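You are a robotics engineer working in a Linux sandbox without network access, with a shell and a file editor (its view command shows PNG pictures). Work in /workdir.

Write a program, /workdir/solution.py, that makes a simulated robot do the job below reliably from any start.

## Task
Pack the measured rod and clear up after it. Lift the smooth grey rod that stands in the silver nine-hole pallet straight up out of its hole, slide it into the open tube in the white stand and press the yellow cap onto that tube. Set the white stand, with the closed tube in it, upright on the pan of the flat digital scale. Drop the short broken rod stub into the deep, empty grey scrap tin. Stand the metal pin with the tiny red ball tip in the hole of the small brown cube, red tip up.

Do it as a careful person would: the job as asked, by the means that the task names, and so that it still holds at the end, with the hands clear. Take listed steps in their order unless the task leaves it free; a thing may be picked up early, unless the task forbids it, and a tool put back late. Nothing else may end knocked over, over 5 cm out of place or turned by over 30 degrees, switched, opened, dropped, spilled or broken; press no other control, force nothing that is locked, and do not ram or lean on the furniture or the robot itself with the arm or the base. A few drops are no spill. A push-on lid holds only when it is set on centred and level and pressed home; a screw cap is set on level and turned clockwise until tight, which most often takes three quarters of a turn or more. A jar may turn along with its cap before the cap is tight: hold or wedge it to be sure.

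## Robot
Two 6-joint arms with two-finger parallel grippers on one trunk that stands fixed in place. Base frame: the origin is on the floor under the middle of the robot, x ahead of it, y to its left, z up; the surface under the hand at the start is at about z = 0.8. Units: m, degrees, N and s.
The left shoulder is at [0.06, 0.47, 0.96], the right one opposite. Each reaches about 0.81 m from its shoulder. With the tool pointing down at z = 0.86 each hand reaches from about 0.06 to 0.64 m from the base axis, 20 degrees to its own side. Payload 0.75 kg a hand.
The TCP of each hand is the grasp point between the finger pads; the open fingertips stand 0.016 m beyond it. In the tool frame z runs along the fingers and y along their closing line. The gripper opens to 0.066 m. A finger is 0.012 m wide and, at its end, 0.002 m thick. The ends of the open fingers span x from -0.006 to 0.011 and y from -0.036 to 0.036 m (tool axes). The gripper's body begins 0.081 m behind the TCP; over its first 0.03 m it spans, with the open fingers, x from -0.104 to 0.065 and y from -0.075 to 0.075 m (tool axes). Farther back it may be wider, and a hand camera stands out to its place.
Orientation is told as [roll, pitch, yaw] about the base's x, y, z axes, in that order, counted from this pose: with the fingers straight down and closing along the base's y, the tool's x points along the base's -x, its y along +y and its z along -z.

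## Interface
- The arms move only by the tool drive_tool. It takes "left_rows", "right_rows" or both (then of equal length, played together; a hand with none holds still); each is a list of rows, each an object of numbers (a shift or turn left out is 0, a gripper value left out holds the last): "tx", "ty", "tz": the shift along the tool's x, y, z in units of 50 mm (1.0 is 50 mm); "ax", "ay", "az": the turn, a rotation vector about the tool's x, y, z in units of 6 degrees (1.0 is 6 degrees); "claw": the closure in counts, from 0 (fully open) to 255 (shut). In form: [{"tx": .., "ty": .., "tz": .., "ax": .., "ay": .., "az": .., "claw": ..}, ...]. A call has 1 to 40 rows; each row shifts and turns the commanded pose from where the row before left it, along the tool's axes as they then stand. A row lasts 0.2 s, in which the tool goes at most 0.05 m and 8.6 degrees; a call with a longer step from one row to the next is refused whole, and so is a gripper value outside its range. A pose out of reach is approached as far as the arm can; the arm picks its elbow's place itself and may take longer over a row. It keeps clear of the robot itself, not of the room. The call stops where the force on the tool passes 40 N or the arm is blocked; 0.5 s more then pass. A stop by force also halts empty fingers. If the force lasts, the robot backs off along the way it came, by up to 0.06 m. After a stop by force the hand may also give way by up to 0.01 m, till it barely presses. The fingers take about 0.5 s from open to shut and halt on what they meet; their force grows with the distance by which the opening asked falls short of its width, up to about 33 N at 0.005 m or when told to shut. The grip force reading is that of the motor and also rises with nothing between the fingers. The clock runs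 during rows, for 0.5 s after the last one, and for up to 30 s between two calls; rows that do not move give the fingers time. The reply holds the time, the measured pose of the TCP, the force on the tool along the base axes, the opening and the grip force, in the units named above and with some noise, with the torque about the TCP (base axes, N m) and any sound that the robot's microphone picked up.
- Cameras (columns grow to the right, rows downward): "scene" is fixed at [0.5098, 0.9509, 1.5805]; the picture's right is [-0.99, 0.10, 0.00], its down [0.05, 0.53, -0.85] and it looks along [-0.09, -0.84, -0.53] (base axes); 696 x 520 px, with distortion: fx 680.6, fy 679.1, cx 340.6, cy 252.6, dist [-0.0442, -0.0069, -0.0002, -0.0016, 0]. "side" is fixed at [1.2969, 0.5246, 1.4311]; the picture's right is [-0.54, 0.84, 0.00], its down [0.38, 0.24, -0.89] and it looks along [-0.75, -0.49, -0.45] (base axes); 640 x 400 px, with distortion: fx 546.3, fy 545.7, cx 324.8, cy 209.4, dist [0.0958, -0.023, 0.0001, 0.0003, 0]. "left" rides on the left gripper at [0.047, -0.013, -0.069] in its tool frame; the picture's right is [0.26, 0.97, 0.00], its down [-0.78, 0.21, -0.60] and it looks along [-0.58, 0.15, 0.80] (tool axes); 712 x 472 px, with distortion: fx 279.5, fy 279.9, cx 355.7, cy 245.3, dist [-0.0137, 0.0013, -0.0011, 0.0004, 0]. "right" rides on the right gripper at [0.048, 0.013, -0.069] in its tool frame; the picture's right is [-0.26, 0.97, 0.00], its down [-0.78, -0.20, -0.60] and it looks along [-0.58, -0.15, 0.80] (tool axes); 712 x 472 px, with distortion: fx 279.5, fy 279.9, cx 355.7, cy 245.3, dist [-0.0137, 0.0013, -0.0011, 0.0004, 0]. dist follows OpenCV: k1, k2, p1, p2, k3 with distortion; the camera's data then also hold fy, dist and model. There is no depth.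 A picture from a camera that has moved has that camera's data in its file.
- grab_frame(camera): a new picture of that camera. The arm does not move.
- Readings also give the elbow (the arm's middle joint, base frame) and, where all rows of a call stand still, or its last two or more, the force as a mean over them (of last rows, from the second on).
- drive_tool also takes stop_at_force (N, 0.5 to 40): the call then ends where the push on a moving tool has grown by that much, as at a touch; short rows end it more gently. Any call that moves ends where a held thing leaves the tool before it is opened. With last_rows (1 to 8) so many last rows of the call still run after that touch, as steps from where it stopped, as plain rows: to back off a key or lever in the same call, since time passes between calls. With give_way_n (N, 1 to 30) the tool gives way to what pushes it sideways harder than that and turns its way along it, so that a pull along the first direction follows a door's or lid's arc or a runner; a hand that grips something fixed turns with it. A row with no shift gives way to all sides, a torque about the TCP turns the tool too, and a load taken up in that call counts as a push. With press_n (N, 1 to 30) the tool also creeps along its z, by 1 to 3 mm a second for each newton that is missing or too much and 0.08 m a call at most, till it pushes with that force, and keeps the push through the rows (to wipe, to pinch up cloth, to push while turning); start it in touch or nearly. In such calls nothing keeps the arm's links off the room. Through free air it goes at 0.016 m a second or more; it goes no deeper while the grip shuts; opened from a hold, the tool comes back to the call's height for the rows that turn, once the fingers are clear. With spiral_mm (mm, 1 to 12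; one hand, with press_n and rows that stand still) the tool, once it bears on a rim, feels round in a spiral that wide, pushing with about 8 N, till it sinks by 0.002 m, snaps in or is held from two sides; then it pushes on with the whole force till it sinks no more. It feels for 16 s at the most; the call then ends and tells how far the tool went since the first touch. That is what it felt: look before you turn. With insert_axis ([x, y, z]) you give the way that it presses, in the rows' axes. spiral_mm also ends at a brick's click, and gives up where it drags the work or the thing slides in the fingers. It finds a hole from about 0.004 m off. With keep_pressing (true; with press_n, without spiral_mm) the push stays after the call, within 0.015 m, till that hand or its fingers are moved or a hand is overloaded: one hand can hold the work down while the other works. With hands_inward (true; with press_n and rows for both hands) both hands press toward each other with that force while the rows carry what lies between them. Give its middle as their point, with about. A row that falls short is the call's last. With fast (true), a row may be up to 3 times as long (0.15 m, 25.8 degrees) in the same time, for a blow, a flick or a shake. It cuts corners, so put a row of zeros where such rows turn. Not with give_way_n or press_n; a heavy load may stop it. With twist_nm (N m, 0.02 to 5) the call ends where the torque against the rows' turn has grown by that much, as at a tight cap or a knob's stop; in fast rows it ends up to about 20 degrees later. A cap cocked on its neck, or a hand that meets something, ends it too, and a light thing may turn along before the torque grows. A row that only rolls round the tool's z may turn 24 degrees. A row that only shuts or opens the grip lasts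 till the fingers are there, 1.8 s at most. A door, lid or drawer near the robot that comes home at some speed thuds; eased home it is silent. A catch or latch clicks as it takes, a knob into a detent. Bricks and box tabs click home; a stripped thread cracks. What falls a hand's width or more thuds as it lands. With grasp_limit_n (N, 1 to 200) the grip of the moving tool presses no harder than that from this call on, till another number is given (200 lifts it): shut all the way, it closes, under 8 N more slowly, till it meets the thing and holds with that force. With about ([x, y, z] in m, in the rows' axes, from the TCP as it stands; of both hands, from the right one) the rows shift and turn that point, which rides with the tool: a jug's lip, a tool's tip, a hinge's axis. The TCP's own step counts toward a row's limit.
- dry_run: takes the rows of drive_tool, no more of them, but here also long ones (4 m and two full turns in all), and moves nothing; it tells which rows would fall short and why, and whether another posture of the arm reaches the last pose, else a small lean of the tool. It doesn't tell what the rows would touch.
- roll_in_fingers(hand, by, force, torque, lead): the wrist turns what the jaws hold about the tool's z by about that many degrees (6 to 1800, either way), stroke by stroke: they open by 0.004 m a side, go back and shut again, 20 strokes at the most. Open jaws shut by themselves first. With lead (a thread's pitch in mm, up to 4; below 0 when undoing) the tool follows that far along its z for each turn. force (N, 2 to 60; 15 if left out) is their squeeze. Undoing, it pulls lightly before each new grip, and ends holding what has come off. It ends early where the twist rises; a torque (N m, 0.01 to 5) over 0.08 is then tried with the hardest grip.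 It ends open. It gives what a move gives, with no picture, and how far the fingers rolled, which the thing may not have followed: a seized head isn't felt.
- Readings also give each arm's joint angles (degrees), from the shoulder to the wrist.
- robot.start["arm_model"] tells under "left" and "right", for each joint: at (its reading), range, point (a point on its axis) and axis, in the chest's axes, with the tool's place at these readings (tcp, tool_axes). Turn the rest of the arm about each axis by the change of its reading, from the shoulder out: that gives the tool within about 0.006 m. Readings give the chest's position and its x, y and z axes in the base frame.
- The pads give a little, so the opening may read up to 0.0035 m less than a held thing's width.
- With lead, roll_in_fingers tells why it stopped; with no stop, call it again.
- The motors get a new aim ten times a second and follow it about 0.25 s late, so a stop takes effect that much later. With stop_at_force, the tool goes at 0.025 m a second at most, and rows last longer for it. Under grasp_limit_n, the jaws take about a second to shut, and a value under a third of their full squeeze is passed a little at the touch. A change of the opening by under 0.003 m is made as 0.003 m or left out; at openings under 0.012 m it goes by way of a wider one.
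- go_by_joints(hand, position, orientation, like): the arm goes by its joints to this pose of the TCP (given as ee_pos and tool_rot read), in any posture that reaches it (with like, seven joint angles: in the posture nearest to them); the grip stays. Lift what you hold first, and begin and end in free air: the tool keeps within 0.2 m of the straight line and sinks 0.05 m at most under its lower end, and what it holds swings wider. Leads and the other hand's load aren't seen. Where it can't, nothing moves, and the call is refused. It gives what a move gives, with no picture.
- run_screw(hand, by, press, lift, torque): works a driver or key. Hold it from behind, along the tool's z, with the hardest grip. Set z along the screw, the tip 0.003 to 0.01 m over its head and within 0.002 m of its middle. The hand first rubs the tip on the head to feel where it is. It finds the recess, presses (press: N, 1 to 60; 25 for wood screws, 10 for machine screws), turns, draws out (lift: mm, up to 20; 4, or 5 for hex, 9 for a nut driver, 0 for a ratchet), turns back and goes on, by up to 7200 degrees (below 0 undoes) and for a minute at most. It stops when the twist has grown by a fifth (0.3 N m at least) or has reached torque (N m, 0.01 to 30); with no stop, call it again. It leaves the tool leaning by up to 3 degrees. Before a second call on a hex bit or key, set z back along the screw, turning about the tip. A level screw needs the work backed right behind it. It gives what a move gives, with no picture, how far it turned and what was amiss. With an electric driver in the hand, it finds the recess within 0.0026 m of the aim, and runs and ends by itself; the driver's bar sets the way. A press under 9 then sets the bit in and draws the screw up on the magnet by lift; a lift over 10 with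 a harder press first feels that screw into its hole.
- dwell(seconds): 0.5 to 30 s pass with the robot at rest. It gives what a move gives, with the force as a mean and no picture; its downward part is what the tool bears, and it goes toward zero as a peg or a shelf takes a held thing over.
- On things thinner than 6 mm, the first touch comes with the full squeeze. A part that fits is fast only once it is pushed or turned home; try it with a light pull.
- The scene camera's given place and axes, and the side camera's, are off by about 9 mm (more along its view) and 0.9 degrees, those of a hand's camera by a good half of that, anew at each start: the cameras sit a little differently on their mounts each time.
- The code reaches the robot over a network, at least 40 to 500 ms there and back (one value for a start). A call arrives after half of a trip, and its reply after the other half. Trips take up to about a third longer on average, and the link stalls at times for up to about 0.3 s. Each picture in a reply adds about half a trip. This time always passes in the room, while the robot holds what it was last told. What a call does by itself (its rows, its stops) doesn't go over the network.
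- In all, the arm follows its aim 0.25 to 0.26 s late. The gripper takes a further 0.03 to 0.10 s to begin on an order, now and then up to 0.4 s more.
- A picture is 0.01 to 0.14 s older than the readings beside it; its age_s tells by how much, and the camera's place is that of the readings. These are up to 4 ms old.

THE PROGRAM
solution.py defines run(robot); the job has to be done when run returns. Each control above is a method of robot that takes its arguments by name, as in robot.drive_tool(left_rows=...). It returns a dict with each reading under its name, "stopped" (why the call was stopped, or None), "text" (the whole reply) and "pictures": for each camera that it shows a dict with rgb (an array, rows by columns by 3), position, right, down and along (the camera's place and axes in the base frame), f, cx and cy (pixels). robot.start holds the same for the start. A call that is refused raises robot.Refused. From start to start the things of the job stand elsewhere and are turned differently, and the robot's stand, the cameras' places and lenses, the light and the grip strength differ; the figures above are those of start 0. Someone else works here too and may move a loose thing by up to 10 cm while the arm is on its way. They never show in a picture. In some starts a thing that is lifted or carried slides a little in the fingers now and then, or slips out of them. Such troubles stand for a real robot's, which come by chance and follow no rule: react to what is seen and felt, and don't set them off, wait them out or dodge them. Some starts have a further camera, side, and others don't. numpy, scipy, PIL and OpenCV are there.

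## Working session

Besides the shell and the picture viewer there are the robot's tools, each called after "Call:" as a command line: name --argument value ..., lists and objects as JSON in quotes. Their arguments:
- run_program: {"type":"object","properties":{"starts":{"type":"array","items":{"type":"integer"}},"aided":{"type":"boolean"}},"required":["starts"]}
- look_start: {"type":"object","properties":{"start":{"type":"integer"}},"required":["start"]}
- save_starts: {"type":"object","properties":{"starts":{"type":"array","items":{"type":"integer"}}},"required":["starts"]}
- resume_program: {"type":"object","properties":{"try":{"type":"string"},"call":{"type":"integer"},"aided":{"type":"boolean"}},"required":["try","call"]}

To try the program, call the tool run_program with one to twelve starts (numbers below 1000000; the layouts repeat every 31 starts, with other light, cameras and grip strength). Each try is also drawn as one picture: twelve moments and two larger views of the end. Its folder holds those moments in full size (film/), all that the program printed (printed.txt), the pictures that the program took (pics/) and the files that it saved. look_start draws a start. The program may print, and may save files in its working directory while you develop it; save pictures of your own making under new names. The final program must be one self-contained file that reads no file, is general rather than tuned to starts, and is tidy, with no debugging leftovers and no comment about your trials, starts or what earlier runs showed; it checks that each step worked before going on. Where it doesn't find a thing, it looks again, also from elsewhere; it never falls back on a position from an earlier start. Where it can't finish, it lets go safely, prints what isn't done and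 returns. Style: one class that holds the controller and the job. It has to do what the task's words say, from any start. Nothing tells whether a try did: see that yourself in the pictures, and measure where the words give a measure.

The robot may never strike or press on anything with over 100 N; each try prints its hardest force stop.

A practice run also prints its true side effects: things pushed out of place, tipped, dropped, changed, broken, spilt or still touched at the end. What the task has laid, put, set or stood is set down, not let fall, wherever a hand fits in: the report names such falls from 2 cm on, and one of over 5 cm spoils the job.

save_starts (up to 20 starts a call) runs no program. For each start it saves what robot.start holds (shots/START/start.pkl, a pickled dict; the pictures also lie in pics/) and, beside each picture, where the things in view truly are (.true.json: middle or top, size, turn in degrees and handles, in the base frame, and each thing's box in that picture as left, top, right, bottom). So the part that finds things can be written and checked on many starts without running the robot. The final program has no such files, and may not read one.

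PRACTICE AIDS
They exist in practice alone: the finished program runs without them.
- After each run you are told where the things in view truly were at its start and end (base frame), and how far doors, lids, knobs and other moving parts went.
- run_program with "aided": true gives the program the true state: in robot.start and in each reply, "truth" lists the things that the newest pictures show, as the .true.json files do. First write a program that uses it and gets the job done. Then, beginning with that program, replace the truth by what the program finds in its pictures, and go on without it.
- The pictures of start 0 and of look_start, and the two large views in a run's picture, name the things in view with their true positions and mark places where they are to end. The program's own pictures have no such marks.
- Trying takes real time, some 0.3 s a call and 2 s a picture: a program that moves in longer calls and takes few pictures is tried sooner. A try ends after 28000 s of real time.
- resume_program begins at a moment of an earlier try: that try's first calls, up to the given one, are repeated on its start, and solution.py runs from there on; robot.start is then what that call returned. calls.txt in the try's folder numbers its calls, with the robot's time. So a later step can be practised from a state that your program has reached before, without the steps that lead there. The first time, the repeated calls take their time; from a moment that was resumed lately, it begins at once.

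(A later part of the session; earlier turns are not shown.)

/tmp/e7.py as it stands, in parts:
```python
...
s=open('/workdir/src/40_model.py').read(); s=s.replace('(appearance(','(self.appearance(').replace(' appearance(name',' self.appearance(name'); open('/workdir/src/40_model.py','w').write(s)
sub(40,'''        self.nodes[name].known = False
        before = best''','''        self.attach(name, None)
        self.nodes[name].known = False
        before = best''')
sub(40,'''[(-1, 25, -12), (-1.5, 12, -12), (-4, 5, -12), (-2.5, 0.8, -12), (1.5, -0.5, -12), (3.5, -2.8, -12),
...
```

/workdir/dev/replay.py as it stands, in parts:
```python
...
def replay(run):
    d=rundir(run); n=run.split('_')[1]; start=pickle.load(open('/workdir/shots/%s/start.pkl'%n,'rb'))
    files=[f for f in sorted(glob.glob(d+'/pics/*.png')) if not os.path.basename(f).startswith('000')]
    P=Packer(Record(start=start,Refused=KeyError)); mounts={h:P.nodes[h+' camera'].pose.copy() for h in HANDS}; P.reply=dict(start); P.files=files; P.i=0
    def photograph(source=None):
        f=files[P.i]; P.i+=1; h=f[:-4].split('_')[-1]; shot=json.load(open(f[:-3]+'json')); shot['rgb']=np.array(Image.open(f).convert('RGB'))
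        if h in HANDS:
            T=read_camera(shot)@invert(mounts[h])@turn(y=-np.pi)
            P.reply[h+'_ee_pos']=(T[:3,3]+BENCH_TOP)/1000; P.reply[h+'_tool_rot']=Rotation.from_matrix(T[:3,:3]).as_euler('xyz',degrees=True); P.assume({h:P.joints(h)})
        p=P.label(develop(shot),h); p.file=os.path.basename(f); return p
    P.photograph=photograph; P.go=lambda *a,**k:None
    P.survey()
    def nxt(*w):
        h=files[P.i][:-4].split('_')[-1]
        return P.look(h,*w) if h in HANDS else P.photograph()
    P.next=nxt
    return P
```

Call:
run_program --starts '[102,103,104,105,106,107,108,109,110,111,112,113]'

```text
start 102: the program ran to its end; ended at 525 s after 296 calls; force stops 0; side effects: none; picture: runs/039_start102/film.png
truly, at the start (base frame, m): carbide rod blank middle [0.519, -0.208, 0.894], turned 180.0 degrees; yellow cap packing tube top [0.55, -0.081, 0.809], turned 180.0 degrees; packing tube middle [0.55, -0.081, 0.85], turned 180.0 degrees; tube stand middle [0.55, -0.081, 0.82], turned 180.0 degrees; flat digital scale pan top [0.588, 0.069, 0.818], turned -90.0 degrees; broken rod stub middle [0.383, 0.14, 0.815], turned -34.0 degrees; carbide scrap tin middle [0.379, 0.22, 0.838], turned 27.0 degrees; ruby tipped master pin middle [0.455, -0.213, 0.869], turned 180.0 degrees; master pin stand bore top [0.37, -0.131, 0.808], turned 180.0 degrees; master pin stand middle [0.37, -0.131, 0.82], turned 180.0 degrees; tube cap middle [0.42, -0.061, 0.814], turned 180.0 degrees; aluminium rod pallet middle [0.482, -0.25, 0.833], turned 180.0 degrees; flat digital scale tare button middle [0.484, 0.014, 0.819], slid to -0.0 (shut 0.0, open 0.002); flat digital scale middle [0.57, 0.069, 0.809], turned -90.0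 degrees; oil felt tin middle [0.38, 0.349, 0.808], turned 180.0 degrees
truly, at the end (base frame, m): carbide rod blank middle [0.57, 0.05, 0.878], turned -147.0 degrees; yellow cap packing tube top [0.57, 0.05, 0.827], turned -144.0 degrees; packing tube middle [0.57, 0.05, 0.868], turned -144.0 degrees; tube stand middle [0.57, 0.05, 0.838], turned -135.0 degrees; flat digital scale pan top [0.588, 0.069, 0.818], turned -90.0 degrees; broken rod stub middle [0.44, 0.225, 0.81], turned -157.0 degrees; carbide scrap tin middle [0.448, 0.207, 0.838], turned 27.0 degrees; ruby tipped master pin middle [0.371, -0.133, 0.852], turned 21.0 degrees; master pin stand bore top [0.371, -0.132, 0.808], turned 180.0 degrees; felt oiling block middle [0.39, 0.469, 0.812], turned -165.0 degrees; oil felt tin middle [0.38, 0.349, 0.808], turned 180.0 degrees; rubber stamp middle [0.4, 0.55, 0.839], turned -100.0 degrees; aluminium rod pallet middle [0.482, -0.25, 0.833], turned 180.0 degrees; machine hatch door middle [0.39, -0.646, 1.366], slid to 0.0 (shut 0.0, open 0.37); bench brush middle [0.617, 0.497, 0.822], turned -160.0 degrees; ink pad lid middle [0.415, 0.677, 0.803], turned to 180.0 degrees (shut 0.0, open 180.0)
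truly, parts that move: flat digital scale tare button slides from 0 (shut) to 2 (open) mm: -0 at the start, -0 to -0 on the way, -0 at the end; ink pad lid turns from 0 (shut) to 180 (open) degrees: 180 at the start, 180 to 180 on the way, 180 at the end; machine hatch door slides from 0 (shut) to 370 (open) mm: 0 at the start, 0 to 0 on the way, 0 at the end; measuring spindle turns from 0 (shut) to 360 (open) degrees: 0 at the start, 0 to 0 on the way, 0 at the end
Setback: the tin has been moved.

start 103: the program ran to its end; ended at 529 s after 284 calls; force stops 0; side effects: none; picture: runs/039_start103/film.png
truly, at the start (base frame, m): carbide rod blank middle [0.519, -0.309, 0.894], turned 180.0 degrees; yellow cap packing tube top [0.55, -0.183, 0.809], turned 180.0 degrees; packing tube middle [0.55, -0.183, 0.85], turned 180.0 degrees; tube stand middle [0.55, -0.183, 0.82], turned 180.0 degrees; flat digital scale pan top [0.588, -0.033, 0.818], turned -90.0 degrees; broken rod stub middle [0.405, -0.046, 0.815], turned -161.0 degrees; carbide scrap tin middle [0.392, 0.099, 0.838], turned 71.0 degrees; ruby tipped master pin middle [0.455, -0.314, 0.869], turned 180.0 degrees; master pin stand bore top [0.37, -0.233, 0.808], turned 180.0 degrees; master pin stand middle [0.37, -0.233, 0.82], turned 180.0 degrees; aluminium rod pallet middle [0.482, -0.351, 0.833], turned 180.0 degrees; tube cap middle [0.42, -0.163, 0.814], turned 180.0 degrees; flat digital scale tare button middle [0.484, -0.088, 0.819], slid to -0.0 (shut 0.0, open 0.002); oil felt tin middle [0.38, 0.247, 0.808], turned 180.0 degrees; flat digital scale middle [0.57, -0.033, 0.809], turned -90.0 degrees; felt oiling block middle [0.39, 0.367, 0.812], turned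 -165.0 degrees
truly, at the end (base frame, m): carbide rod blank middle [0.58, -0.044, 0.878], turned 167.0 degrees; yellow cap packing tube top [0.58, -0.044, 0.827], turned -161.0 degrees; packing tube middle [0.58, -0.044, 0.868], turned -161.0 degrees; tube stand middle [0.581, -0.044, 0.838], turned -150.0 degrees; flat digital scale pan top [0.588, -0.033, 0.818], turned -90.0 degrees; broken rod stub middle [0.407, 0.097, 0.81], turned -93.0 degrees; carbide scrap tin middle [0.392, 0.099, 0.838], turned 71.0 degrees; ruby tipped master pin middle [0.37, -0.236, 0.852], turned 5.0 degrees; master pin stand bore top [0.37, -0.236, 0.808], turned 179.0 degrees; felt oiling block middle [0.39, 0.367, 0.812], turned -165.0 degrees; rubber stamp middle [0.4, 0.55, 0.839], turned -100.0 degrees; aluminium rod pallet middle [0.482, -0.351, 0.833], turned 180.0 degrees; master pin stand middle [0.37, -0.236, 0.82], turned 179.0 degrees; oil felt tin middle [0.38, 0.247, 0.808], turned 180.0 degrees; machine hatch door middle [0.39, -0.646, 1.366], slid to 0.0 (shut 0.0, open 0.37); bench brush middle [0.617, 0.497, 0.822], turned -160.0 degrees
truly, parts that move: flat digital scale tare button slides from 0 (shut) to 2 (open) mm: -0 at the start, -0 to -0 on the way, -0 at the end; ink pad lid turns from 0 (shut) to 180 (open) degrees: 180 at the start, 180 to 180 on the way, 180 at the end; machine hatch door slides from 0 (shut) to 370 (open) mm: 0 at the start, 0 to 0 on the way, 0 at the end

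start 104: the program ran to its end; ended at 655 s after 420 calls; force stops 0; side effects: none; picture: runs/039_start104/film.png
truly, at the start (base frame, m): carbide rod blank middle [0.519, -0.227, 0.894], turned 180.0 degrees; yellow cap packing tube top [0.55, -0.101, 0.809], turned 180.0 degrees; packing tube middle [0.55, -0.101, 0.85], turned 180.0 degrees; tube stand middle [0.55, -0.101, 0.82], turned 180.0 degrees; flat digital scale pan top [0.588, 0.049, 0.818], turned -90.0 degrees; broken rod stub middle [0.46, -0.063, 0.815], turned 162.0 degrees; carbide scrap tin middle [0.461, 0.222, 0.838], turned -2.0 degrees; ruby tipped master pin middle [0.455, -0.232, 0.869], turned 180.0 degrees; master pin stand bore top [0.37, -0.151, 0.808], turned 180.0 degrees; tube cap middle [0.42, -0.081, 0.814], turned 180.0 degrees; flat digital scale tare button middle [0.484, -0.006, 0.819], slid to -0.0 (shut 0.0, open 0.002); master pin stand middle [0.37, -0.151, 0.82], turned 180.0 degrees; aluminium rod pallet middle [0.482, -0.269, 0.833], turned 180.0 degrees; flat digital scale middle [0.57, 0.049, 0.809], turned -90.0 degrees; oil felt tin middle [0.38, 0.329, 0.808], turned 180.0 degrees
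truly, at the end (base frame, m): carbide rod blank middle [0.57, 0.038, 0.878], turned -115.0 degrees; yellow cap packing tube top [0.57, 0.037, 0.827], turned -129.0 degrees; packing tube middle [0.57, 0.037, 0.868], turned -129.0 degrees; tube stand middle [0.57, 0.038, 0.838], turned -135.0 degrees; flat digital scale pan top [0.588, 0.049, 0.818], turned -90.0 degrees; broken rod stub middle [0.479, 0.234, 0.81], turned 92.0 degrees; carbide scrap tin middle [0.463, 0.222, 0.838], turned -2.0 degrees; ruby tipped master pin middle [0.374, -0.149, 0.852], turned 16.0 degrees; master pin stand bore top [0.373, -0.15, 0.808], turned -179.0 degrees; felt oiling block middle [0.39, 0.449, 0.812], turned -165.0 degrees; rubber stamp middle [0.4, 0.55, 0.839], turned -100.0 degrees; oil felt tin middle [0.38, 0.329, 0.808], turned 180.0 degrees; aluminium rod pallet middle [0.482, -0.269, 0.833], turned 180.0 degrees; machine hatch door middle [0.39, -0.646, 1.366], slid to 0.0 (shut 0.0, open 0.37); master pin stand middle [0.373, -0.15, 0.82], turned -179.0 degrees; measuring spindle middle [0.35, -0.82, 1.124], turned to 0.0 degrees (shut 0.0, open 360.0)
truly, parts that move: flat digital scale tare button slides from 0 (shut) to 2 (open) mm: -0 at the start, -0 to -0 on the way, -0 at the end; ink pad lid turns from 0 (shut) to 180 (open) degrees: 180 at the start, 180 to 180 on the way, 180 at the end; machine hatch door slides from 0 (shut) to 370 (open) mm: 0 at the start, 0 to 0 on the way, 0 at the end; measuring spindle turns from 0 (shut) to 360 (open) degrees: 0 at the start, 0 to 0 on the way, 0 at the end
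Setback: the cap did not get past the rim of the tube.

start 105: the program ran to its end; ended at 531 s after 284 calls; force stops 0; side effects: none; picture: runs/039_start105/film.png
truly, at the start (base frame, m): carbide rod blank middle [0.512, -0.326, 0.894], turned 180.0 degrees; yellow cap packing tube top [0.542, -0.2, 0.809], turned 180.0 degrees; packing tube middle [0.542, -0.2, 0.85], turned 180.0 degrees; tube stand middle [0.542, -0.2, 0.82], turned 180.0 degrees; flat digital scale pan top [0.58, -0.05, 0.818], turned -90.0 degrees; broken rod stub middle [0.351, -0.003, 0.815], turned -59.0 degrees; carbide scrap tin middle [0.435, 0.101, 0.838], turned 171.0 degrees; ruby tipped master pin middle [0.448, -0.331, 0.869], turned 180.0 degrees; master pin stand bore top [0.362, -0.25, 0.808], turned 180.0 degrees; flat digital scale tare button middle [0.476, -0.105, 0.819], slid to -0.0 (shut 0.0, open 0.002); tube cap middle [0.412, -0.18, 0.814], turned 180.0 degrees; oil felt tin middle [0.372, 0.23, 0.808], turned 180.0 degrees; master pin stand middle [0.362, -0.25, 0.82], turned 180.0 degrees; flat digital scale middle [0.562, -0.05, 0.809], turned -90.0 degrees; aluminium rod pallet middle [0.475, -0.368, 0.833], turned 180.0 degrees; felt oiling block middle [0.382, 0.35, 0.812], turned -165.0 degrees
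truly, at the end (base frame, m): carbide rod blank middle [0.571, -0.058, 0.878], turned 178.0 degrees; yellow cap packing tube top [0.571, -0.059, 0.827], turned -168.0 degrees; packing tube middle [0.571, -0.059, 0.868], turned -168.0 degrees; tube stand middle [0.572, -0.059, 0.838], turned -165.0 degrees; flat digital scale pan top [0.58, -0.05, 0.818], turned -90.0 degrees; broken rod stub middle [0.42, 0.101, 0.81], turned -98.0 degrees; carbide scrap tin middle [0.435, 0.101, 0.838], turned 171.0 degrees; ruby tipped master pin middle [0.363, -0.251, 0.852], turned 4.0 degrees; master pin stand bore top [0.363, -0.252, 0.808], turned 180.0 degrees; rubber stamp middle [0.35, 0.5, 0.839], turned -100.0 degrees; felt oiling block middle [0.382, 0.35, 0.812], turned -165.0 degrees; aluminium rod pallet middle [0.475, -0.368, 0.833], turned 180.0 degrees; master pin stand middle [0.363, -0.252, 0.82], turned 180.0 degrees; oil felt tin middle [0.372, 0.23, 0.808], turned 180.0 degrees; bench brush middle [0.567, 0.447, 0.822], turned -160.0 degrees; machine hatch door middle [0.34, -0.696, 1.366], slid to 0.0 (shut 0.0, open 0.37)
truly, parts that move: flat digital scale tare button slides from 0 (shut) to 2 (open) mm: -0 at the start, -0 to -0 on the way, -0 at the end; ink pad lid turns from 0 (shut) to 180 (open) degrees: 180 at the start, 180 to 180 on the way, 180 at the end; machine hatch door slides from 0 (shut) to 370 (open) mm: 0 at the start, 0 to 0 on the way, 0 at the end

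start 106: the program ran to its end; ended at 824 s after 482 calls; force stops 0; side effects: none; picture: runs/039_start106/film.png
truly, at the start (base frame, m): carbide rod blank middle [0.519, -0.385, 0.894], turned 180.0 degrees; yellow cap packing tube top [0.55, -0.258, 0.809], turned 180.0 degrees; packing tube middle [0.55, -0.258, 0.85], turned 180.0 degrees; tube stand middle [0.55, -0.258, 0.82], turned 180.0 degrees; flat digital scale pan top [0.588, -0.108, 0.818], turned -90.0 degrees; broken rod stub middle [0.391, -0.099, 0.815], turned 83.0 degrees; carbide scrap tin middle [0.383, -0.024, 0.838], turned -169.0 degrees; ruby tipped master pin middle [0.455, -0.39, 0.869], turned 180.0 degrees; master pin stand bore top [0.37, -0.308, 0.808], turned 180.0 degrees; rubber stamp middle [0.4, 0.55, 0.839], turned -100.0 degrees; aluminium rod pallet middle [0.482, -0.427, 0.833], turned 180.0 degrees; master pin stand middle [0.37, -0.308, 0.82], turned 180.0 degrees; machine hatch door middle [0.39, -0.646, 1.366], slid to 0.0 (shut 0.0, open 0.37); bench brush middle [0.617, 0.497, 0.822], turned -160.0 degrees; tube cap middle [0.42, -0.238, 0.814], turned 180.0 degrees; felt oiling block middle [0.39, 0.292, 0.812], turned -165.0 degrees
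truly, at the end (base frame, m): carbide rod blank middle [0.591, -0.117, 0.878], turned -60.0 degrees; yellow cap packing tube top [0.591, -0.118, 0.827], turned -161.0 degrees; packing tube middle [0.591, -0.118, 0.868], turned -161.0 degrees; tube stand middle [0.59, -0.117, 0.838], turned -165.0 degrees; flat digital scale pan top [0.588, -0.108, 0.818], turned -90.0 degrees; broken rod stub middle [0.369, -0.006, 0.81], turned 7.0 degrees; carbide scrap tin middle [0.384, -0.021, 0.838], turned -169.0 degrees; ruby tipped master pin middle [0.37, -0.312, 0.852], turned 1.0 degrees; master pin stand bore top [0.37, -0.311, 0.808], turned -180.0 degrees; rubber stamp middle [0.4, 0.55, 0.839], turned -100.0 degrees; master pin stand middle [0.37, -0.311, 0.82], turned -180.0 degrees; aluminium rod pallet middle [0.48, -0.426, 0.833], turned 179.0 degrees; felt oiling block middle [0.39, 0.292, 0.812], turned -165.0 degrees; machine hatch door middle [0.39, -0.646, 1.366], slid to 0.0 (shut 0.0, open 0.37); oil felt tin middle [0.38, 0.172, 0.808], turned 180.0 degrees; ink pad lid middle [0.415, 0.677, 0.803], turned to 180.0 degrees (shut 0.0, open 180.0)
truly, parts that move: machine hatch door slides from 0 (shut) to 370 (open) mm: 0 at the start, 0 to 0 on the way, 0 at the end; ink pad lid turns from 0 (shut) to 180 (open) degrees: 180 at the start, 180 to 180 on the way, 180 at the end; flat digital scale tare button slides from 0 (shut) to 2 (open) mm: -0 at the start, -0 to -0 on the way, -0 at the end; measuring spindle turns from 0 (shut) to 360 (open) degrees: 0 at the start, 0 to 0 on the way, 0 at the end; measure start button slides from 0 (shut) to 3 (open) mm: -0 at the start, -0 to -0 on the way, -0 at the end; mode switch turns from 0 (shut) to 60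 (open) degrees: 0 at the start, 0 to 0 on the way, 0 at the end; spare key turns from 0 (shut) to 360 (open) degrees: 0 at the start, 0 to 0 on the way, 0 at the end; log-in key turns from 0 (shut) to 90 (open) degrees: 90 at the start, 90 to 90 on the way, 90 at the end
Setback: the rod slipped out of the fingers.
Setback: the fingers did not get down to the rod.
Setback: the rod has been moved.
Setback: the fingers did not get down to the rod.
Setback: the fingers did not get down to the rod.
Setback: the fingers did not get down to the rod.
Setback: the fingers did not get down to the rod.
Setback: the rod had to be set down anew for a better grip.

start 107: the program ran to its end; ended at 665 s after 361 calls; force stops 0; side effects: none; picture: runs/039_start107/film.png
truly, at the start (base frame, m): carbide rod blank middle [0.519, -0.336, 0.894], turned 180.0 degrees; yellow cap packing tube top [0.55, -0.21, 0.809], turned 180.0 degrees; packing tube middle [0.55, -0.21, 0.85], turned 180.0 degrees; tube stand middle [0.55, -0.21, 0.82], turned 180.0 degrees; flat digital scale pan top [0.588, -0.06, 0.818], turned -90.0 degrees; broken rod stub middle [0.428, -0.021, 0.815], turned -109.0 degrees; carbide scrap tin middle [0.391, 0.081, 0.838], turned 163.0 degrees; ruby tipped master pin middle [0.455, -0.341, 0.869], turned 180.0 degrees; master pin stand bore top [0.37, -0.26, 0.808], turned 180.0 degrees; rubber stamp middle [0.4, 0.55, 0.839], turned -100.0 degrees; master pin stand middle [0.37, -0.26, 0.82], turned 180.0 degrees; aluminium rod pallet middle [0.482, -0.378, 0.833], turned 180.0 degrees; felt oiling block middle [0.39, 0.34, 0.812], turned -165.0 degrees; tube cap middle [0.42, -0.19, 0.814], turned 180.0 degrees; bench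 brush middle [0.617, 0.497, 0.822], turned -160.0 degrees; ink pad lid middle [0.415, 0.677, 0.803], turned to 180.0 degrees (shut 0.0, open 180.0)
truly, at the end (base frame, m): carbide rod blank middle [0.58, -0.07, 0.878], turned 157.0 degrees; yellow cap packing tube top [0.58, -0.07, 0.827], turned -170.0 degrees; packing tube middle [0.58, -0.07, 0.868], turned -170.0 degrees; tube stand middle [0.58, -0.07, 0.838], turned -165.0 degrees; flat digital scale pan top [0.588, -0.06, 0.818], turned -90.0 degrees; broken rod stub middle [0.388, 0.096, 0.81], turned 144.0 degrees; carbide scrap tin middle [0.392, 0.082, 0.838], turned 163.0 degrees; ruby tipped master pin middle [0.371, -0.262, 0.852], turned 3.0 degrees; master pin stand bore top [0.37, -0.262, 0.808], turned 180.0 degrees; felt oiling block middle [0.39, 0.34, 0.812], turned -165.0 degrees; rubber stamp middle [0.4, 0.55, 0.839], turned -100.0 degrees; aluminium rod pallet middle [0.482, -0.378, 0.833], turned 180.0 degrees; master pin stand middle [0.37, -0.262, 0.82], turned 180.0 degrees; oil felt tin middle [0.38, 0.22, 0.808], turned 180.0 degrees; machine hatch door middle [0.39, -0.646, 1.366], slid to 0.0 (shut 0.0, open 0.37); bench brush middle [0.617, 0.497, 0.822], turned -160.0 degrees
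truly, parts that move: ink pad lid turns from 0 (shut) to 180 (open) degrees: 180 at the start, 180 to 180 on the way, 180 at the end; flat digital scale tare button slides from 0 (shut) to 2 (open) mm: -0 at the start, -0 to -0 on the way, -0 at the end; machine hatch door slides from 0 (shut) to 370 (open) mm: 0 at the start, 0 to 0 on the way, 0 at the end
Setback: the scale has been moved.
Setback: the scale has been moved.

start 108: the program ran to its end; ended at 553 s after 329 calls; force stops 0; side effects: none; picture: runs/039_start108/film.png
truly, at the start (base frame, m): carbide rod blank middle [0.469, -0.277, 0.894], turned -180.0 degrees; yellow cap packing tube top [0.5, -0.151, 0.809], turned -180.0 degrees; packing tube middle [0.5, -0.151, 0.85], turned -180.0 degrees; tube stand middle [0.5, -0.151, 0.82], turned -180.0 degrees; flat digital scale pan top [0.538, -0.001, 0.818], turned -90.0 degrees; broken rod stub middle [0.359, 0.065, 0.815], turned -59.0 degrees; carbide scrap tin middle [0.337, 0.149, 0.838], turned -164.0 degrees; ruby tipped master pin middle [0.405, -0.281, 0.869], turned -180.0 degrees; master pin stand bore top [0.32, -0.201, 0.808], turned -180.0 degrees; flat digital scale tare button middle [0.434, -0.056, 0.819], slid to -0.0 (shut 0.0, open 0.002); tube cap middle [0.37, -0.131, 0.814], turned -180.0 degrees; aluminium rod pallet middle [0.432, -0.319, 0.833], turned -180.0 degrees; master pin stand middle [0.32, -0.201, 0.82], turned -180.0 degrees; flat digital scale middle [0.52, -0.001, 0.809], turned -90.0 degrees; oil felt tin middle [0.33, 0.279, 0.808], turned -180.0 degrees
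truly, at the end (base frame, m): carbide rod blank middle [0.531, -0.008, 0.878], turned -151.0 degrees; yellow cap packing tube top [0.53, -0.008, 0.827], turned -119.0 degrees; packing tube middle [0.53, -0.008, 0.868], turned -119.0 degrees; tube stand middle [0.53, -0.008, 0.838], turned -105.0 degrees; flat digital scale pan top [0.538, -0.001, 0.818], turned -90.0 degrees; broken rod stub middle [0.318, 0.146, 0.81], turned -86.0 degrees; carbide scrap tin middle [0.336, 0.149, 0.838], turned -164.0 degrees; ruby tipped master pin middle [0.319, -0.203, 0.852], turned -9.0 degrees; master pin stand bore top [0.319, -0.203, 0.808], turned -179.0 degrees; rubber stamp middle [0.35, 0.5, 0.839], turned -100.0 degrees; felt oiling block middle [0.34, 0.399, 0.812], turned -165.0 degrees; aluminium rod pallet middle [0.434, -0.319, 0.833], turned 179.0 degrees; oil felt tin middle [0.33, 0.279, 0.808], turned -180.0 degrees; bench brush middle [0.567, 0.447, 0.822], turned -160.0 degrees; ink pad lid middle [0.365, 0.627, 0.803], turned to 180.0 degrees (shut 0.0, open 180.0); master pin stand middle [0.319, -0.203, 0.82], turned -179.0 degrees
truly, parts that move: flat digital scale tare button slides from 0 (shut) to 2 (open) mm: -0 at the start, -0 to -0 on the way, -0 at the end; ink pad lid turns from 0 (shut) to 180 (open) degrees: 180 at the start, 180 to 180 on the way, 180 at the end; machine hatch door slides from 0 (shut) to 370 (open) mm: 0 at the start, 0 to 0 on the way, 0 at the end

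start 109: the program ran to its end; ended at 676 s after 311 calls; force stops 0; side effects: none; picture: runs/039_start109/film.png
truly, at the start (base frame, m): carbide rod blank middle [0.519, -0.342, 0.894], turned 180.0 degrees; yellow cap packing tube top [0.55, -0.216, 0.809], turned 180.0 degrees; packing tube middle [0.55, -0.216, 0.85], turned 180.0 degrees; tube stand middle [0.55, -0.216, 0.82], turned 180.0 degrees; flat digital scale pan top [0.588, -0.066, 0.818], turned -90.0 degrees; broken rod stub middle [0.4, -0.02, 0.815], turned -151.0 degrees; carbide scrap tin middle [0.396, 0.09, 0.838], turned -85.0 degrees; ruby tipped master pin middle [0.455, -0.347, 0.869], turned 180.0 degrees; master pin stand bore top [0.37, -0.266, 0.808], turned 180.0 degrees; master pin stand middle [0.37, -0.266, 0.82], turned 180.0 degrees; aluminium rod pallet middle [0.482, -0.384, 0.833], turned 180.0 degrees; tube cap middle [0.42, -0.196, 0.814], turned 180.0 degrees; oil felt tin middle [0.38, 0.214, 0.808], turned 180.0 degrees; flat digital scale tare button middle [0.484, -0.121, 0.819], slid to -0.0 (shut 0.0, open 0.002); flat digital scale middle [0.57, -0.066, 0.809], turned -90.0 degrees; felt oiling block middle [0.39, 0.334, 0.812], turned -165.0 degrees
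truly, at the end (base frame, m): carbide rod blank middle [0.579, -0.078, 0.878], turned -154.0 degrees; yellow cap packing tube top [0.579, -0.077, 0.827], turned -165.0 degrees; packing tube middle [0.579, -0.077, 0.868], turned -165.0 degrees; tube stand middle [0.579, -0.077, 0.838], turned -166.0 degrees; flat digital scale pan top [0.588, -0.066, 0.818], turned -90.0 degrees; broken rod stub middle [0.406, 0.087, 0.81], turned -106.0 degrees; carbide scrap tin middle [0.396, 0.09, 0.838], turned -85.0 degrees; ruby tipped master pin middle [0.369, -0.268, 0.852], turned 7.0 degrees; master pin stand bore top [0.37, -0.269, 0.808], turned 179.0 degrees; aluminium rod pallet middle [0.482, -0.384, 0.833], turned 180.0 degrees; felt oiling block middle [0.39, 0.334, 0.812], turned -165.0 degrees; master pin stand middle [0.37, -0.269, 0.82], turned 179.0 degrees; oil felt tin middle [0.38, 0.214, 0.808], turned 180.0 degrees; machine hatch door middle [0.39, -0.646, 1.366], slid to 0.0 (shut 0.0, open 0.37); ink pad lid middle [0.415, 0.677, 0.803], turned to 180.0 degrees (shut 0.0, open 180.0); chuck jaw middle [0.35, -0.807, 1.145], slid to -0.0 (shut 0.0, open 0.003)
truly, parts that move: flat digital scale tare button slides from 0 (shut) to 2 (open) mm: -0 at the start, -0 to -0 on the way, -0 at the end; machine hatch door slides from 0 (shut) to 370 (open) mm: 0 at the start, 0 to 0 on the way, 0 at the end; chuck jaw slides from 0 (shut) to 3 (open) mm: -0 at the start, -0 to -0 on the way, -0 at the end; ink pad lid turns from 0 (shut) to 180 (open) degrees: 180 at the start, 180 to 180 on the way, 180 at the end
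Setback: the rod slipped out of the fingers.

start 110: the program ran to its end; ended at 632 s after 314 calls; force stops 0; side effects: none; picture: runs/039_start110/film.png
truly, at the start (base frame, m): carbide rod blank middle [0.469, -0.327, 0.894], turned 180.0 degrees; yellow cap packing tube top [0.5, -0.2, 0.809], turned 180.0 degrees; packing tube middle [0.5, -0.2, 0.85], turned 180.0 degrees; tube stand middle [0.5, -0.2, 0.82], turned 180.0 degrees; flat digital scale pan top [0.538, -0.05, 0.818], turned -90.0 degrees; broken rod stub middle [0.383, -0.069, 0.815], turned 26.0 degrees; carbide scrap tin middle [0.34, 0.081, 0.838], turned -163.0 degrees; ruby tipped master pin middle [0.405, -0.332, 0.869], turned 180.0 degrees; master pin stand bore top [0.32, -0.25, 0.808], turned 180.0 degrees; flat digital scale tare button middle [0.434, -0.105, 0.819], slid to -0.0 (shut 0.0, open 0.002); tube cap middle [0.37, -0.18, 0.814], turned 180.0 degrees; oil felt tin middle [0.33, 0.23, 0.808], turned 180.0 degrees; flat digital scale middle [0.52, -0.05, 0.809], turned -90.0 degrees; master pin stand middle [0.32, -0.25, 0.82], turned 180.0 degrees; aluminium rod pallet middle [0.432, -0.369, 0.833], turned 180.0 degrees; machine hatch door middle [0.34, -0.646, 1.366], slid to 0.0 (shut 0.0, open 0.37)
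truly, at the end (base frame, m): carbide rod blank middle [0.531, -0.05, 0.878], turned -168.0 degrees; yellow cap packing tube top [0.531, -0.05, 0.827], turned -153.0 degrees; packing tube middle [0.531, -0.05, 0.868], turned -153.0 degrees; tube stand middle [0.531, -0.05, 0.838], turned -165.0 degrees; flat digital scale pan top [0.538, -0.05, 0.818], turned -90.0 degrees; broken rod stub middle [0.334, 0.067, 0.81], turned 149.0 degrees; carbide scrap tin middle [0.34, 0.081, 0.838], turned -163.0 degrees; ruby tipped master pin middle [0.32, -0.252, 0.852], turned 51.0 degrees; master pin stand bore top [0.319, -0.253, 0.808], turned 179.0 degrees; felt oiling block middle [0.34, 0.35, 0.812], turned -165.0 degrees; aluminium rod pallet middle [0.432, -0.369, 0.833], turned 180.0 degrees; rubber stamp middle [0.35, 0.55, 0.839], turned -100.0 degrees; master pin stand middle [0.319, -0.253, 0.82], turned 179.0 degrees; oil felt tin middle [0.33, 0.23, 0.808], turned 180.0 degrees; bench brush middle [0.567, 0.497, 0.822], turned -160.0 degrees; machine hatch door middle [0.34, -0.646, 1.366], slid to 0.0 (shut 0.0, open 0.37)
truly, parts that move: flat digital scale tare button slides from 0 (shut) to 2 (open) mm: -0 at the start, -0 to -0 on the way, -0 at the end; machine hatch door slides from 0 (shut) to 370 (open) mm: 0 at the start, 0 to 0 on the way, 0 at the end; ink pad lid turns from 0 (shut) to 180 (open) degrees: 180 at the start, 180 to 180 on the way, 180 at the end
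Setback: the pin slipped out of the fingers.

start 111: the program ran to its end; ended at 508 s after 287 calls; force stops 0; side effects: none; picture: runs/039_start111/film.png
truly, at the start (base frame, m): carbide rod blank middle [0.519, -0.283, 0.894], turned 180.0 degrees; yellow cap packing tube top [0.55, -0.157, 0.809], turned 180.0 degrees; packing tube middle [0.55, -0.157, 0.85], turned 180.0 degrees; tube stand middle [0.55, -0.157, 0.82], turned 180.0 degrees; flat digital scale pan top [0.588, -0.007, 0.818], turned -90.0 degrees; broken rod stub middle [0.399, -0.025, 0.815], turned -101.0 degrees; carbide scrap tin middle [0.393, 0.129, 0.838], turned -88.0 degrees; ruby tipped master pin middle [0.455, -0.288, 0.869], turned 180.0 degrees; master pin stand bore top [0.37, -0.207, 0.808], turned 180.0 degrees; master pin stand middle [0.37, -0.207, 0.82], turned 180.0 degrees; aluminium rod pallet middle [0.482, -0.325, 0.833], turned 180.0 degrees; tube cap middle [0.42, -0.137, 0.814], turned 180.0 degrees; flat digital scale tare button middle [0.484, -0.062, 0.819], slid to -0.0 (shut 0.0, open 0.002); oil felt tin middle [0.38, 0.273, 0.808], turned 180.0 degrees; flat digital scale middle [0.57, -0.007, 0.809], turned -90.0 degrees; felt oiling block middle [0.39, 0.393, 0.812], turned -165.0 degrees
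truly, at the end (base frame, m): carbide rod blank middle [0.579, -0.017, 0.878], turned -113.0 degrees; yellow cap packing tube top [0.579, -0.017, 0.827], turned -142.0 degrees; packing tube middle [0.579, -0.017, 0.868], turned -142.0 degrees; tube stand middle [0.579, -0.017, 0.838], turned -150.0 degrees; flat digital scale pan top [0.588, -0.007, 0.818], turned -90.0 degrees; broken rod stub middle [0.394, 0.108, 0.81], turned -179.0 degrees; carbide scrap tin middle [0.393, 0.129, 0.838], turned -88.0 degrees; ruby tipped master pin middle [0.371, -0.209, 0.852], turned 20.0 degrees; master pin stand bore top [0.371, -0.209, 0.808], turned 180.0 degrees; rubber stamp middle [0.4, 0.5, 0.839], turned -100.0 degrees; felt oiling block middle [0.39, 0.393, 0.812], turned -165.0 degrees; aluminium rod pallet middle [0.482, -0.325, 0.833], turned 180.0 degrees; oil felt tin middle [0.38, 0.273, 0.808], turned 180.0 degrees; master pin stand middle [0.371, -0.209, 0.82], turned 180.0 degrees; ink pad lid middle [0.415, 0.627, 0.803], turned to 180.0 degrees (shut 0.0, open 180.0); bench brush middle [0.617, 0.447, 0.822], turned -160.0 degrees
truly, parts that move: flat digital scale tare button slides from 0 (shut) to 2 (open) mm: -0 at the start, -0 to -0 on the way, -0 at the end; ink pad lid turns from 0 (shut) to 180 (open) degrees: 180 at the start, 180 to 180 on the way, 180 at the end; machine hatch door slides from 0 (shut) to 370 (open) mm: 0 at the start, 0 to 0 on the way, 0 at the end

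start 112: the program ran to its end; ended at 475 s after 272 calls; force stops 0; side effects: none; picture: runs/039_start112/film.png
truly, at the start (base frame, m): carbide rod blank middle [0.469, -0.372, 0.894], turned -180.0 degrees; yellow cap packing tube top [0.5, -0.246, 0.809], turned -180.0 degrees; packing tube middle [0.5, -0.246, 0.85], turned -180.0 degrees; tube stand middle [0.5, -0.246, 0.82], turned -180.0 degrees; flat digital scale pan top [0.538, -0.096, 0.818], turned -90.0 degrees; broken rod stub middle [0.344, -0.098, 0.815], turned 172.0 degrees; carbide scrap tin middle [0.335, 0.022, 0.838], turned -14.0 degrees; ruby tipped master pin middle [0.405, -0.376, 0.869], turned -180.0 degrees; master pin stand bore top [0.32, -0.296, 0.808], turned -180.0 degrees; aluminium rod pallet middle [0.432, -0.414, 0.833], turned -180.0 degrees; rubber stamp middle [0.35, 0.55, 0.839], turned -100.0 degrees; master pin stand middle [0.32, -0.296, 0.82], turned -180.0 degrees; bench brush middle [0.567, 0.497, 0.822], turned -160.0 degrees; tube cap middle [0.37, -0.226, 0.814], turned -180.0 degrees; felt oiling block middle [0.34, 0.304, 0.812], turned -165.0 degrees; ink pad lid middle [0.365, 0.677, 0.803], turned to 180.0 degrees (shut 0.0, open 180.0)
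truly, at the end (base frame, m): carbide rod blank middle [0.54, -0.098, 0.878], turned 158.0 degrees; yellow cap packing tube top [0.54, -0.097, 0.827], turned 172.0 degrees; packing tube middle [0.54, -0.097, 0.868], turned 172.0 degrees; tube stand middle [0.54, -0.097, 0.838], turned 179.0 degrees; flat digital scale pan top [0.538, -0.096, 0.818], turned -90.0 degrees; broken rod stub middle [0.345, 0.037, 0.81], turned 167.0 degrees; carbide scrap tin middle [0.336, 0.026, 0.838], turned -14.0 degrees; ruby tipped master pin middle [0.321, -0.297, 0.852], turned -11.0 degrees; master pin stand bore top [0.32, -0.298, 0.808], turned -180.0 degrees; aluminium rod pallet middle [0.432, -0.414, 0.833], turned 180.0 degrees; rubber stamp middle [0.35, 0.55, 0.839], turned -100.0 degrees; master pin stand middle [0.32, -0.298, 0.82], turned -180.0 degrees; felt oiling block middle [0.34, 0.304, 0.812], turned -165.0 degrees; bench brush middle [0.567, 0.497, 0.822], turned -160.0 degrees; machine hatch door middle [0.34, -0.645, 1.366], slid to 0.0 (shut 0.0, open 0.37); oil felt tin middle [0.33, 0.184, 0.808], turned -180.0 degrees
truly, parts that move: ink pad lid turns from 0 (shut) to 180 (open) degrees: 180 at the start, 180 to 180 on the way, 180 at the end; flat digital scale tare button slides from 0 (shut) to 2 (open) mm: -0 at the start, -0 to -0 on the way, -0 at the end; machine hatch door slides from 0 (shut) to 370 (open) mm: 0 at the start, 0 to 0 on the way, 0 at the end

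start 113: the program ran to its end; ended at 481 s after 286 calls; force stops 0; side effects: none; picture: runs/039_start113/film.png
truly, at the start (base frame, m): carbide rod blank middle [0.519, -0.298, 0.894], turned 180.0 degrees; yellow cap packing tube top [0.55, -0.172, 0.809], turned 180.0 degrees; packing tube middle [0.55, -0.172, 0.85], turned 180.0 degrees; tube stand middle [0.55, -0.172, 0.82], turned 180.0 degrees; flat digital scale pan top [0.588, -0.022, 0.818], turned -90.0 degrees; broken rod stub middle [0.422, -0.042, 0.815], turned -72.0 degrees; carbide scrap tin middle [0.385, 0.089, 0.838], turned -31.0 degrees; ruby tipped master pin middle [0.455, -0.303, 0.869], turned 180.0 degrees; master pin stand bore top [0.37, -0.222, 0.808], turned 180.0 degrees; master pin stand middle [0.37, -0.222, 0.82], turned 180.0 degrees; aluminium rod pallet middle [0.482, -0.34, 0.833], turned 180.0 degrees; tube cap middle [0.42, -0.152, 0.814], turned 180.0 degrees; flat digital scale tare button middle [0.484, -0.077, 0.819], slid to -0.0 (shut 0.0, open 0.002); oil felt tin middle [0.38, 0.258, 0.808], turned 180.0 degrees; flat digital scale middle [0.57, -0.022, 0.809], turned -90.0 degrees; felt oiling block middle [0.39, 0.378, 0.812], turned -165.0 degrees
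truly, at the end (base frame, m): carbide rod blank middle [0.577, -0.032, 0.878], turned -163.0 degrees; yellow cap packing tube top [0.578, -0.033, 0.827], turned -151.0 degrees; packing tube middle [0.578, -0.033, 0.868], turned -151.0 degrees; tube stand middle [0.578, -0.033, 0.838], turned -151.0 degrees; flat digital scale pan top [0.588, -0.022, 0.818], turned -90.0 degrees; broken rod stub middle [0.393, 0.109, 0.81], turned 131.0 degrees; carbide scrap tin middle [0.387, 0.091, 0.838], turned -31.0 degrees; ruby tipped master pin middle [0.373, -0.22, 0.852], turned 20.0 degrees; master pin stand bore top [0.372, -0.22, 0.808], turned 180.0 degrees; rubber stamp middle [0.4, 0.5, 0.839], turned -100.0 degrees; felt oiling block middle [0.39, 0.378, 0.812], turned -165.0 degrees; aluminium rod pallet middle [0.482, -0.34, 0.833], turned 180.0 degrees; master pin stand middle [0.372, -0.22, 0.82], turned 180.0 degrees; oil felt tin middle [0.38, 0.258, 0.808], turned 180.0 degrees; ink pad lid middle [0.415, 0.627, 0.803], turned to 180.0 degrees (shut 0.0, open 180.0); bench brush middle [0.617, 0.447, 0.822], turned -160.0 degrees
truly, parts that move: flat digital scale tare button slides from 0 (shut) to 2 (open) mm: -0 at the start, -0 to -0 on the way, -0 at the end; ink pad lid turns from 0 (shut) to 180 (open) degrees: 180 at the start, 180 to 180 on the way, 180 at the end
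```

```bash
cd /workdir; ls runs/039_start102 runs/039_start102/film; ls runs/039_start102/pics | tail -8; cat runs/039_start102/printed.txt; tail -12 runs/039_start102/calls.txt
```

```text
runs/039_start102:
calls.txt
film
film.png
pics
printed.txt
solution.py

runs/039_start102/film:
00_0s.png
01_34s.png
02_69s.png
03_100s.png
04_129s.png
05_164s.png
06_193s.png
07_243s.png
08_293s.png
09_353s.png
10_445s.png
11_525s.png
303_right.json
303_right.png
322_right.json
322_right.png
331_right.json
331_right.png
335_left.json
335_left.png
Setback: the tin has been moved.
285 500.9 s drive_tool
286 502.4 s drive_tool
287 503.8 s drive_tool
288 504.9 s drive_tool
289 505.9 s drive_tool
290 507.0 s drive_tool
291 509.0 s drive_tool
292 509.2 s grab_frame
293 516.8 s drive_tool
294 520.9 s drive_tool
295 521.0 s grab_frame
296 525.4 s drive_tool
```

View /workdir/runs/039_start104/film.png

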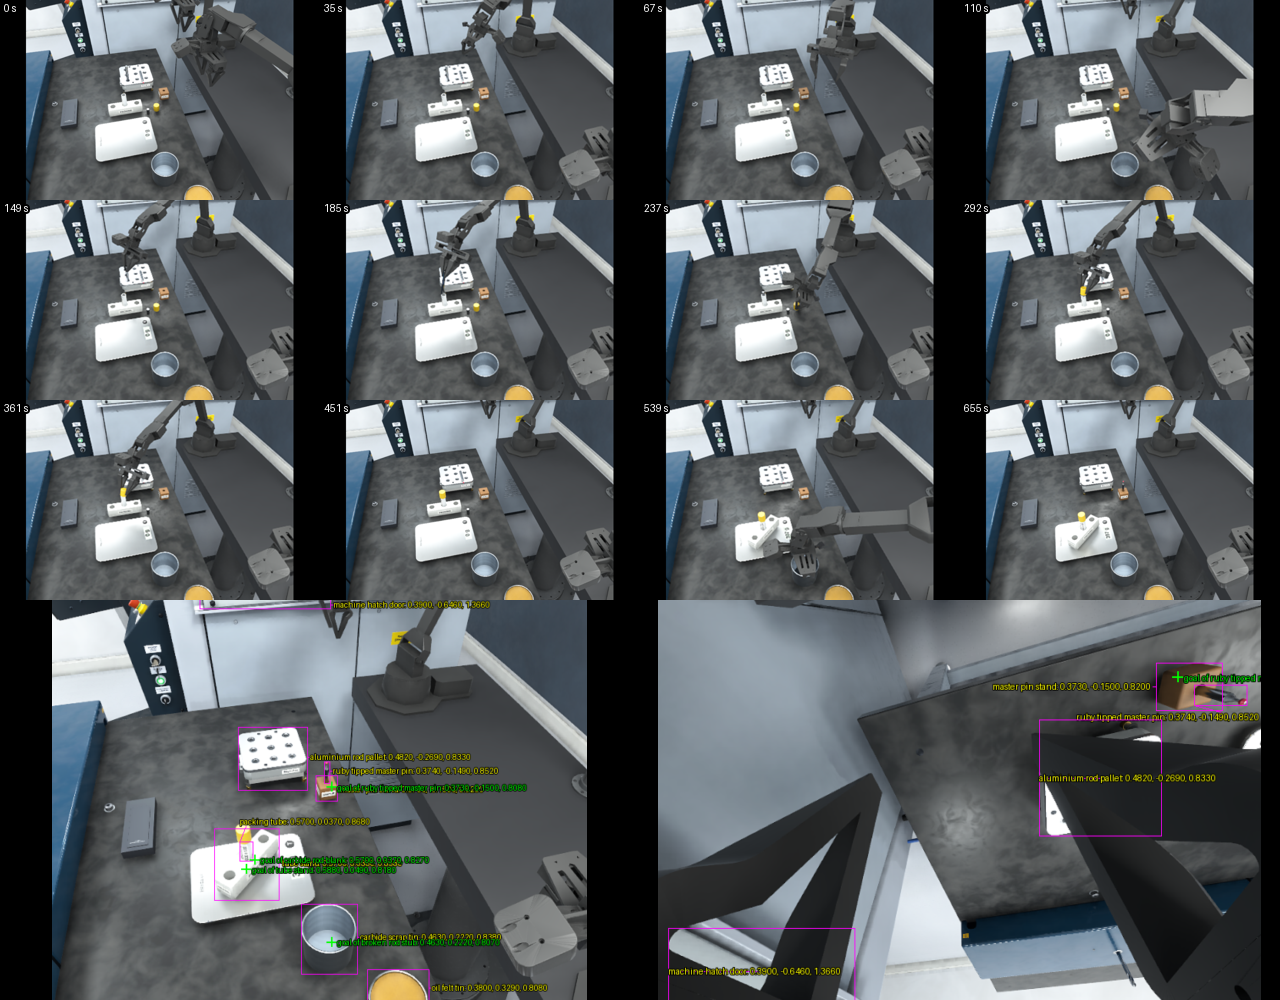

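```bash
cd /workdir/dev; cat > ends.py <<'E'
import sys,glob,cv2,numpy as np,os
run=sys.argv[1]
tiles=[]
for d in sorted(glob.glob(f'/workdir/runs/{run}_start*'),key=lambda s:int(s.split('start')[1])):
    p=sorted(glob.glob(d+'/pics/*.png'),key=lambda s:int(os.path.basename(s).split('_')[0]))[-1]
    im=cv2.imread(p).astype(float)
    y=cv2.GaussianBlur((im[...,2]+im[...,1])/2-im[...,0]-abs(im[...,2]-im[...,1]),(0,0),5)
    y[:,:200]=0;y[:,520:]=0;y[260:]=0
    r,c=np.unravel_index(y.argmax(),y.shape)
    pad=np.pad(im,((200,200),(200,200),(0,0)))
    t=cv2.resize(pad[r+200-80:r+200+80,c+200-80:c+200+80].astype(np.uint8),(320,320),interpolation=cv2.INTER_CUBIC)
    f=cv2.imread(sorted(glob.glob(d+'/film/*.png'))[-1])
    cv2.putText(t,d.split('start')[1],(5,20),0,0.7,(0,0,255),2)
    tiles.append(t)
while len(tiles)%4: tiles.append(tiles[0]*0)
cv2.imwrite('m0.png',np.vstack([np.hstack(tiles[i:i+4]) for i in range(0,len(tiles),4)]))
E
./py ends.py 039
```

```text
(no output)
```

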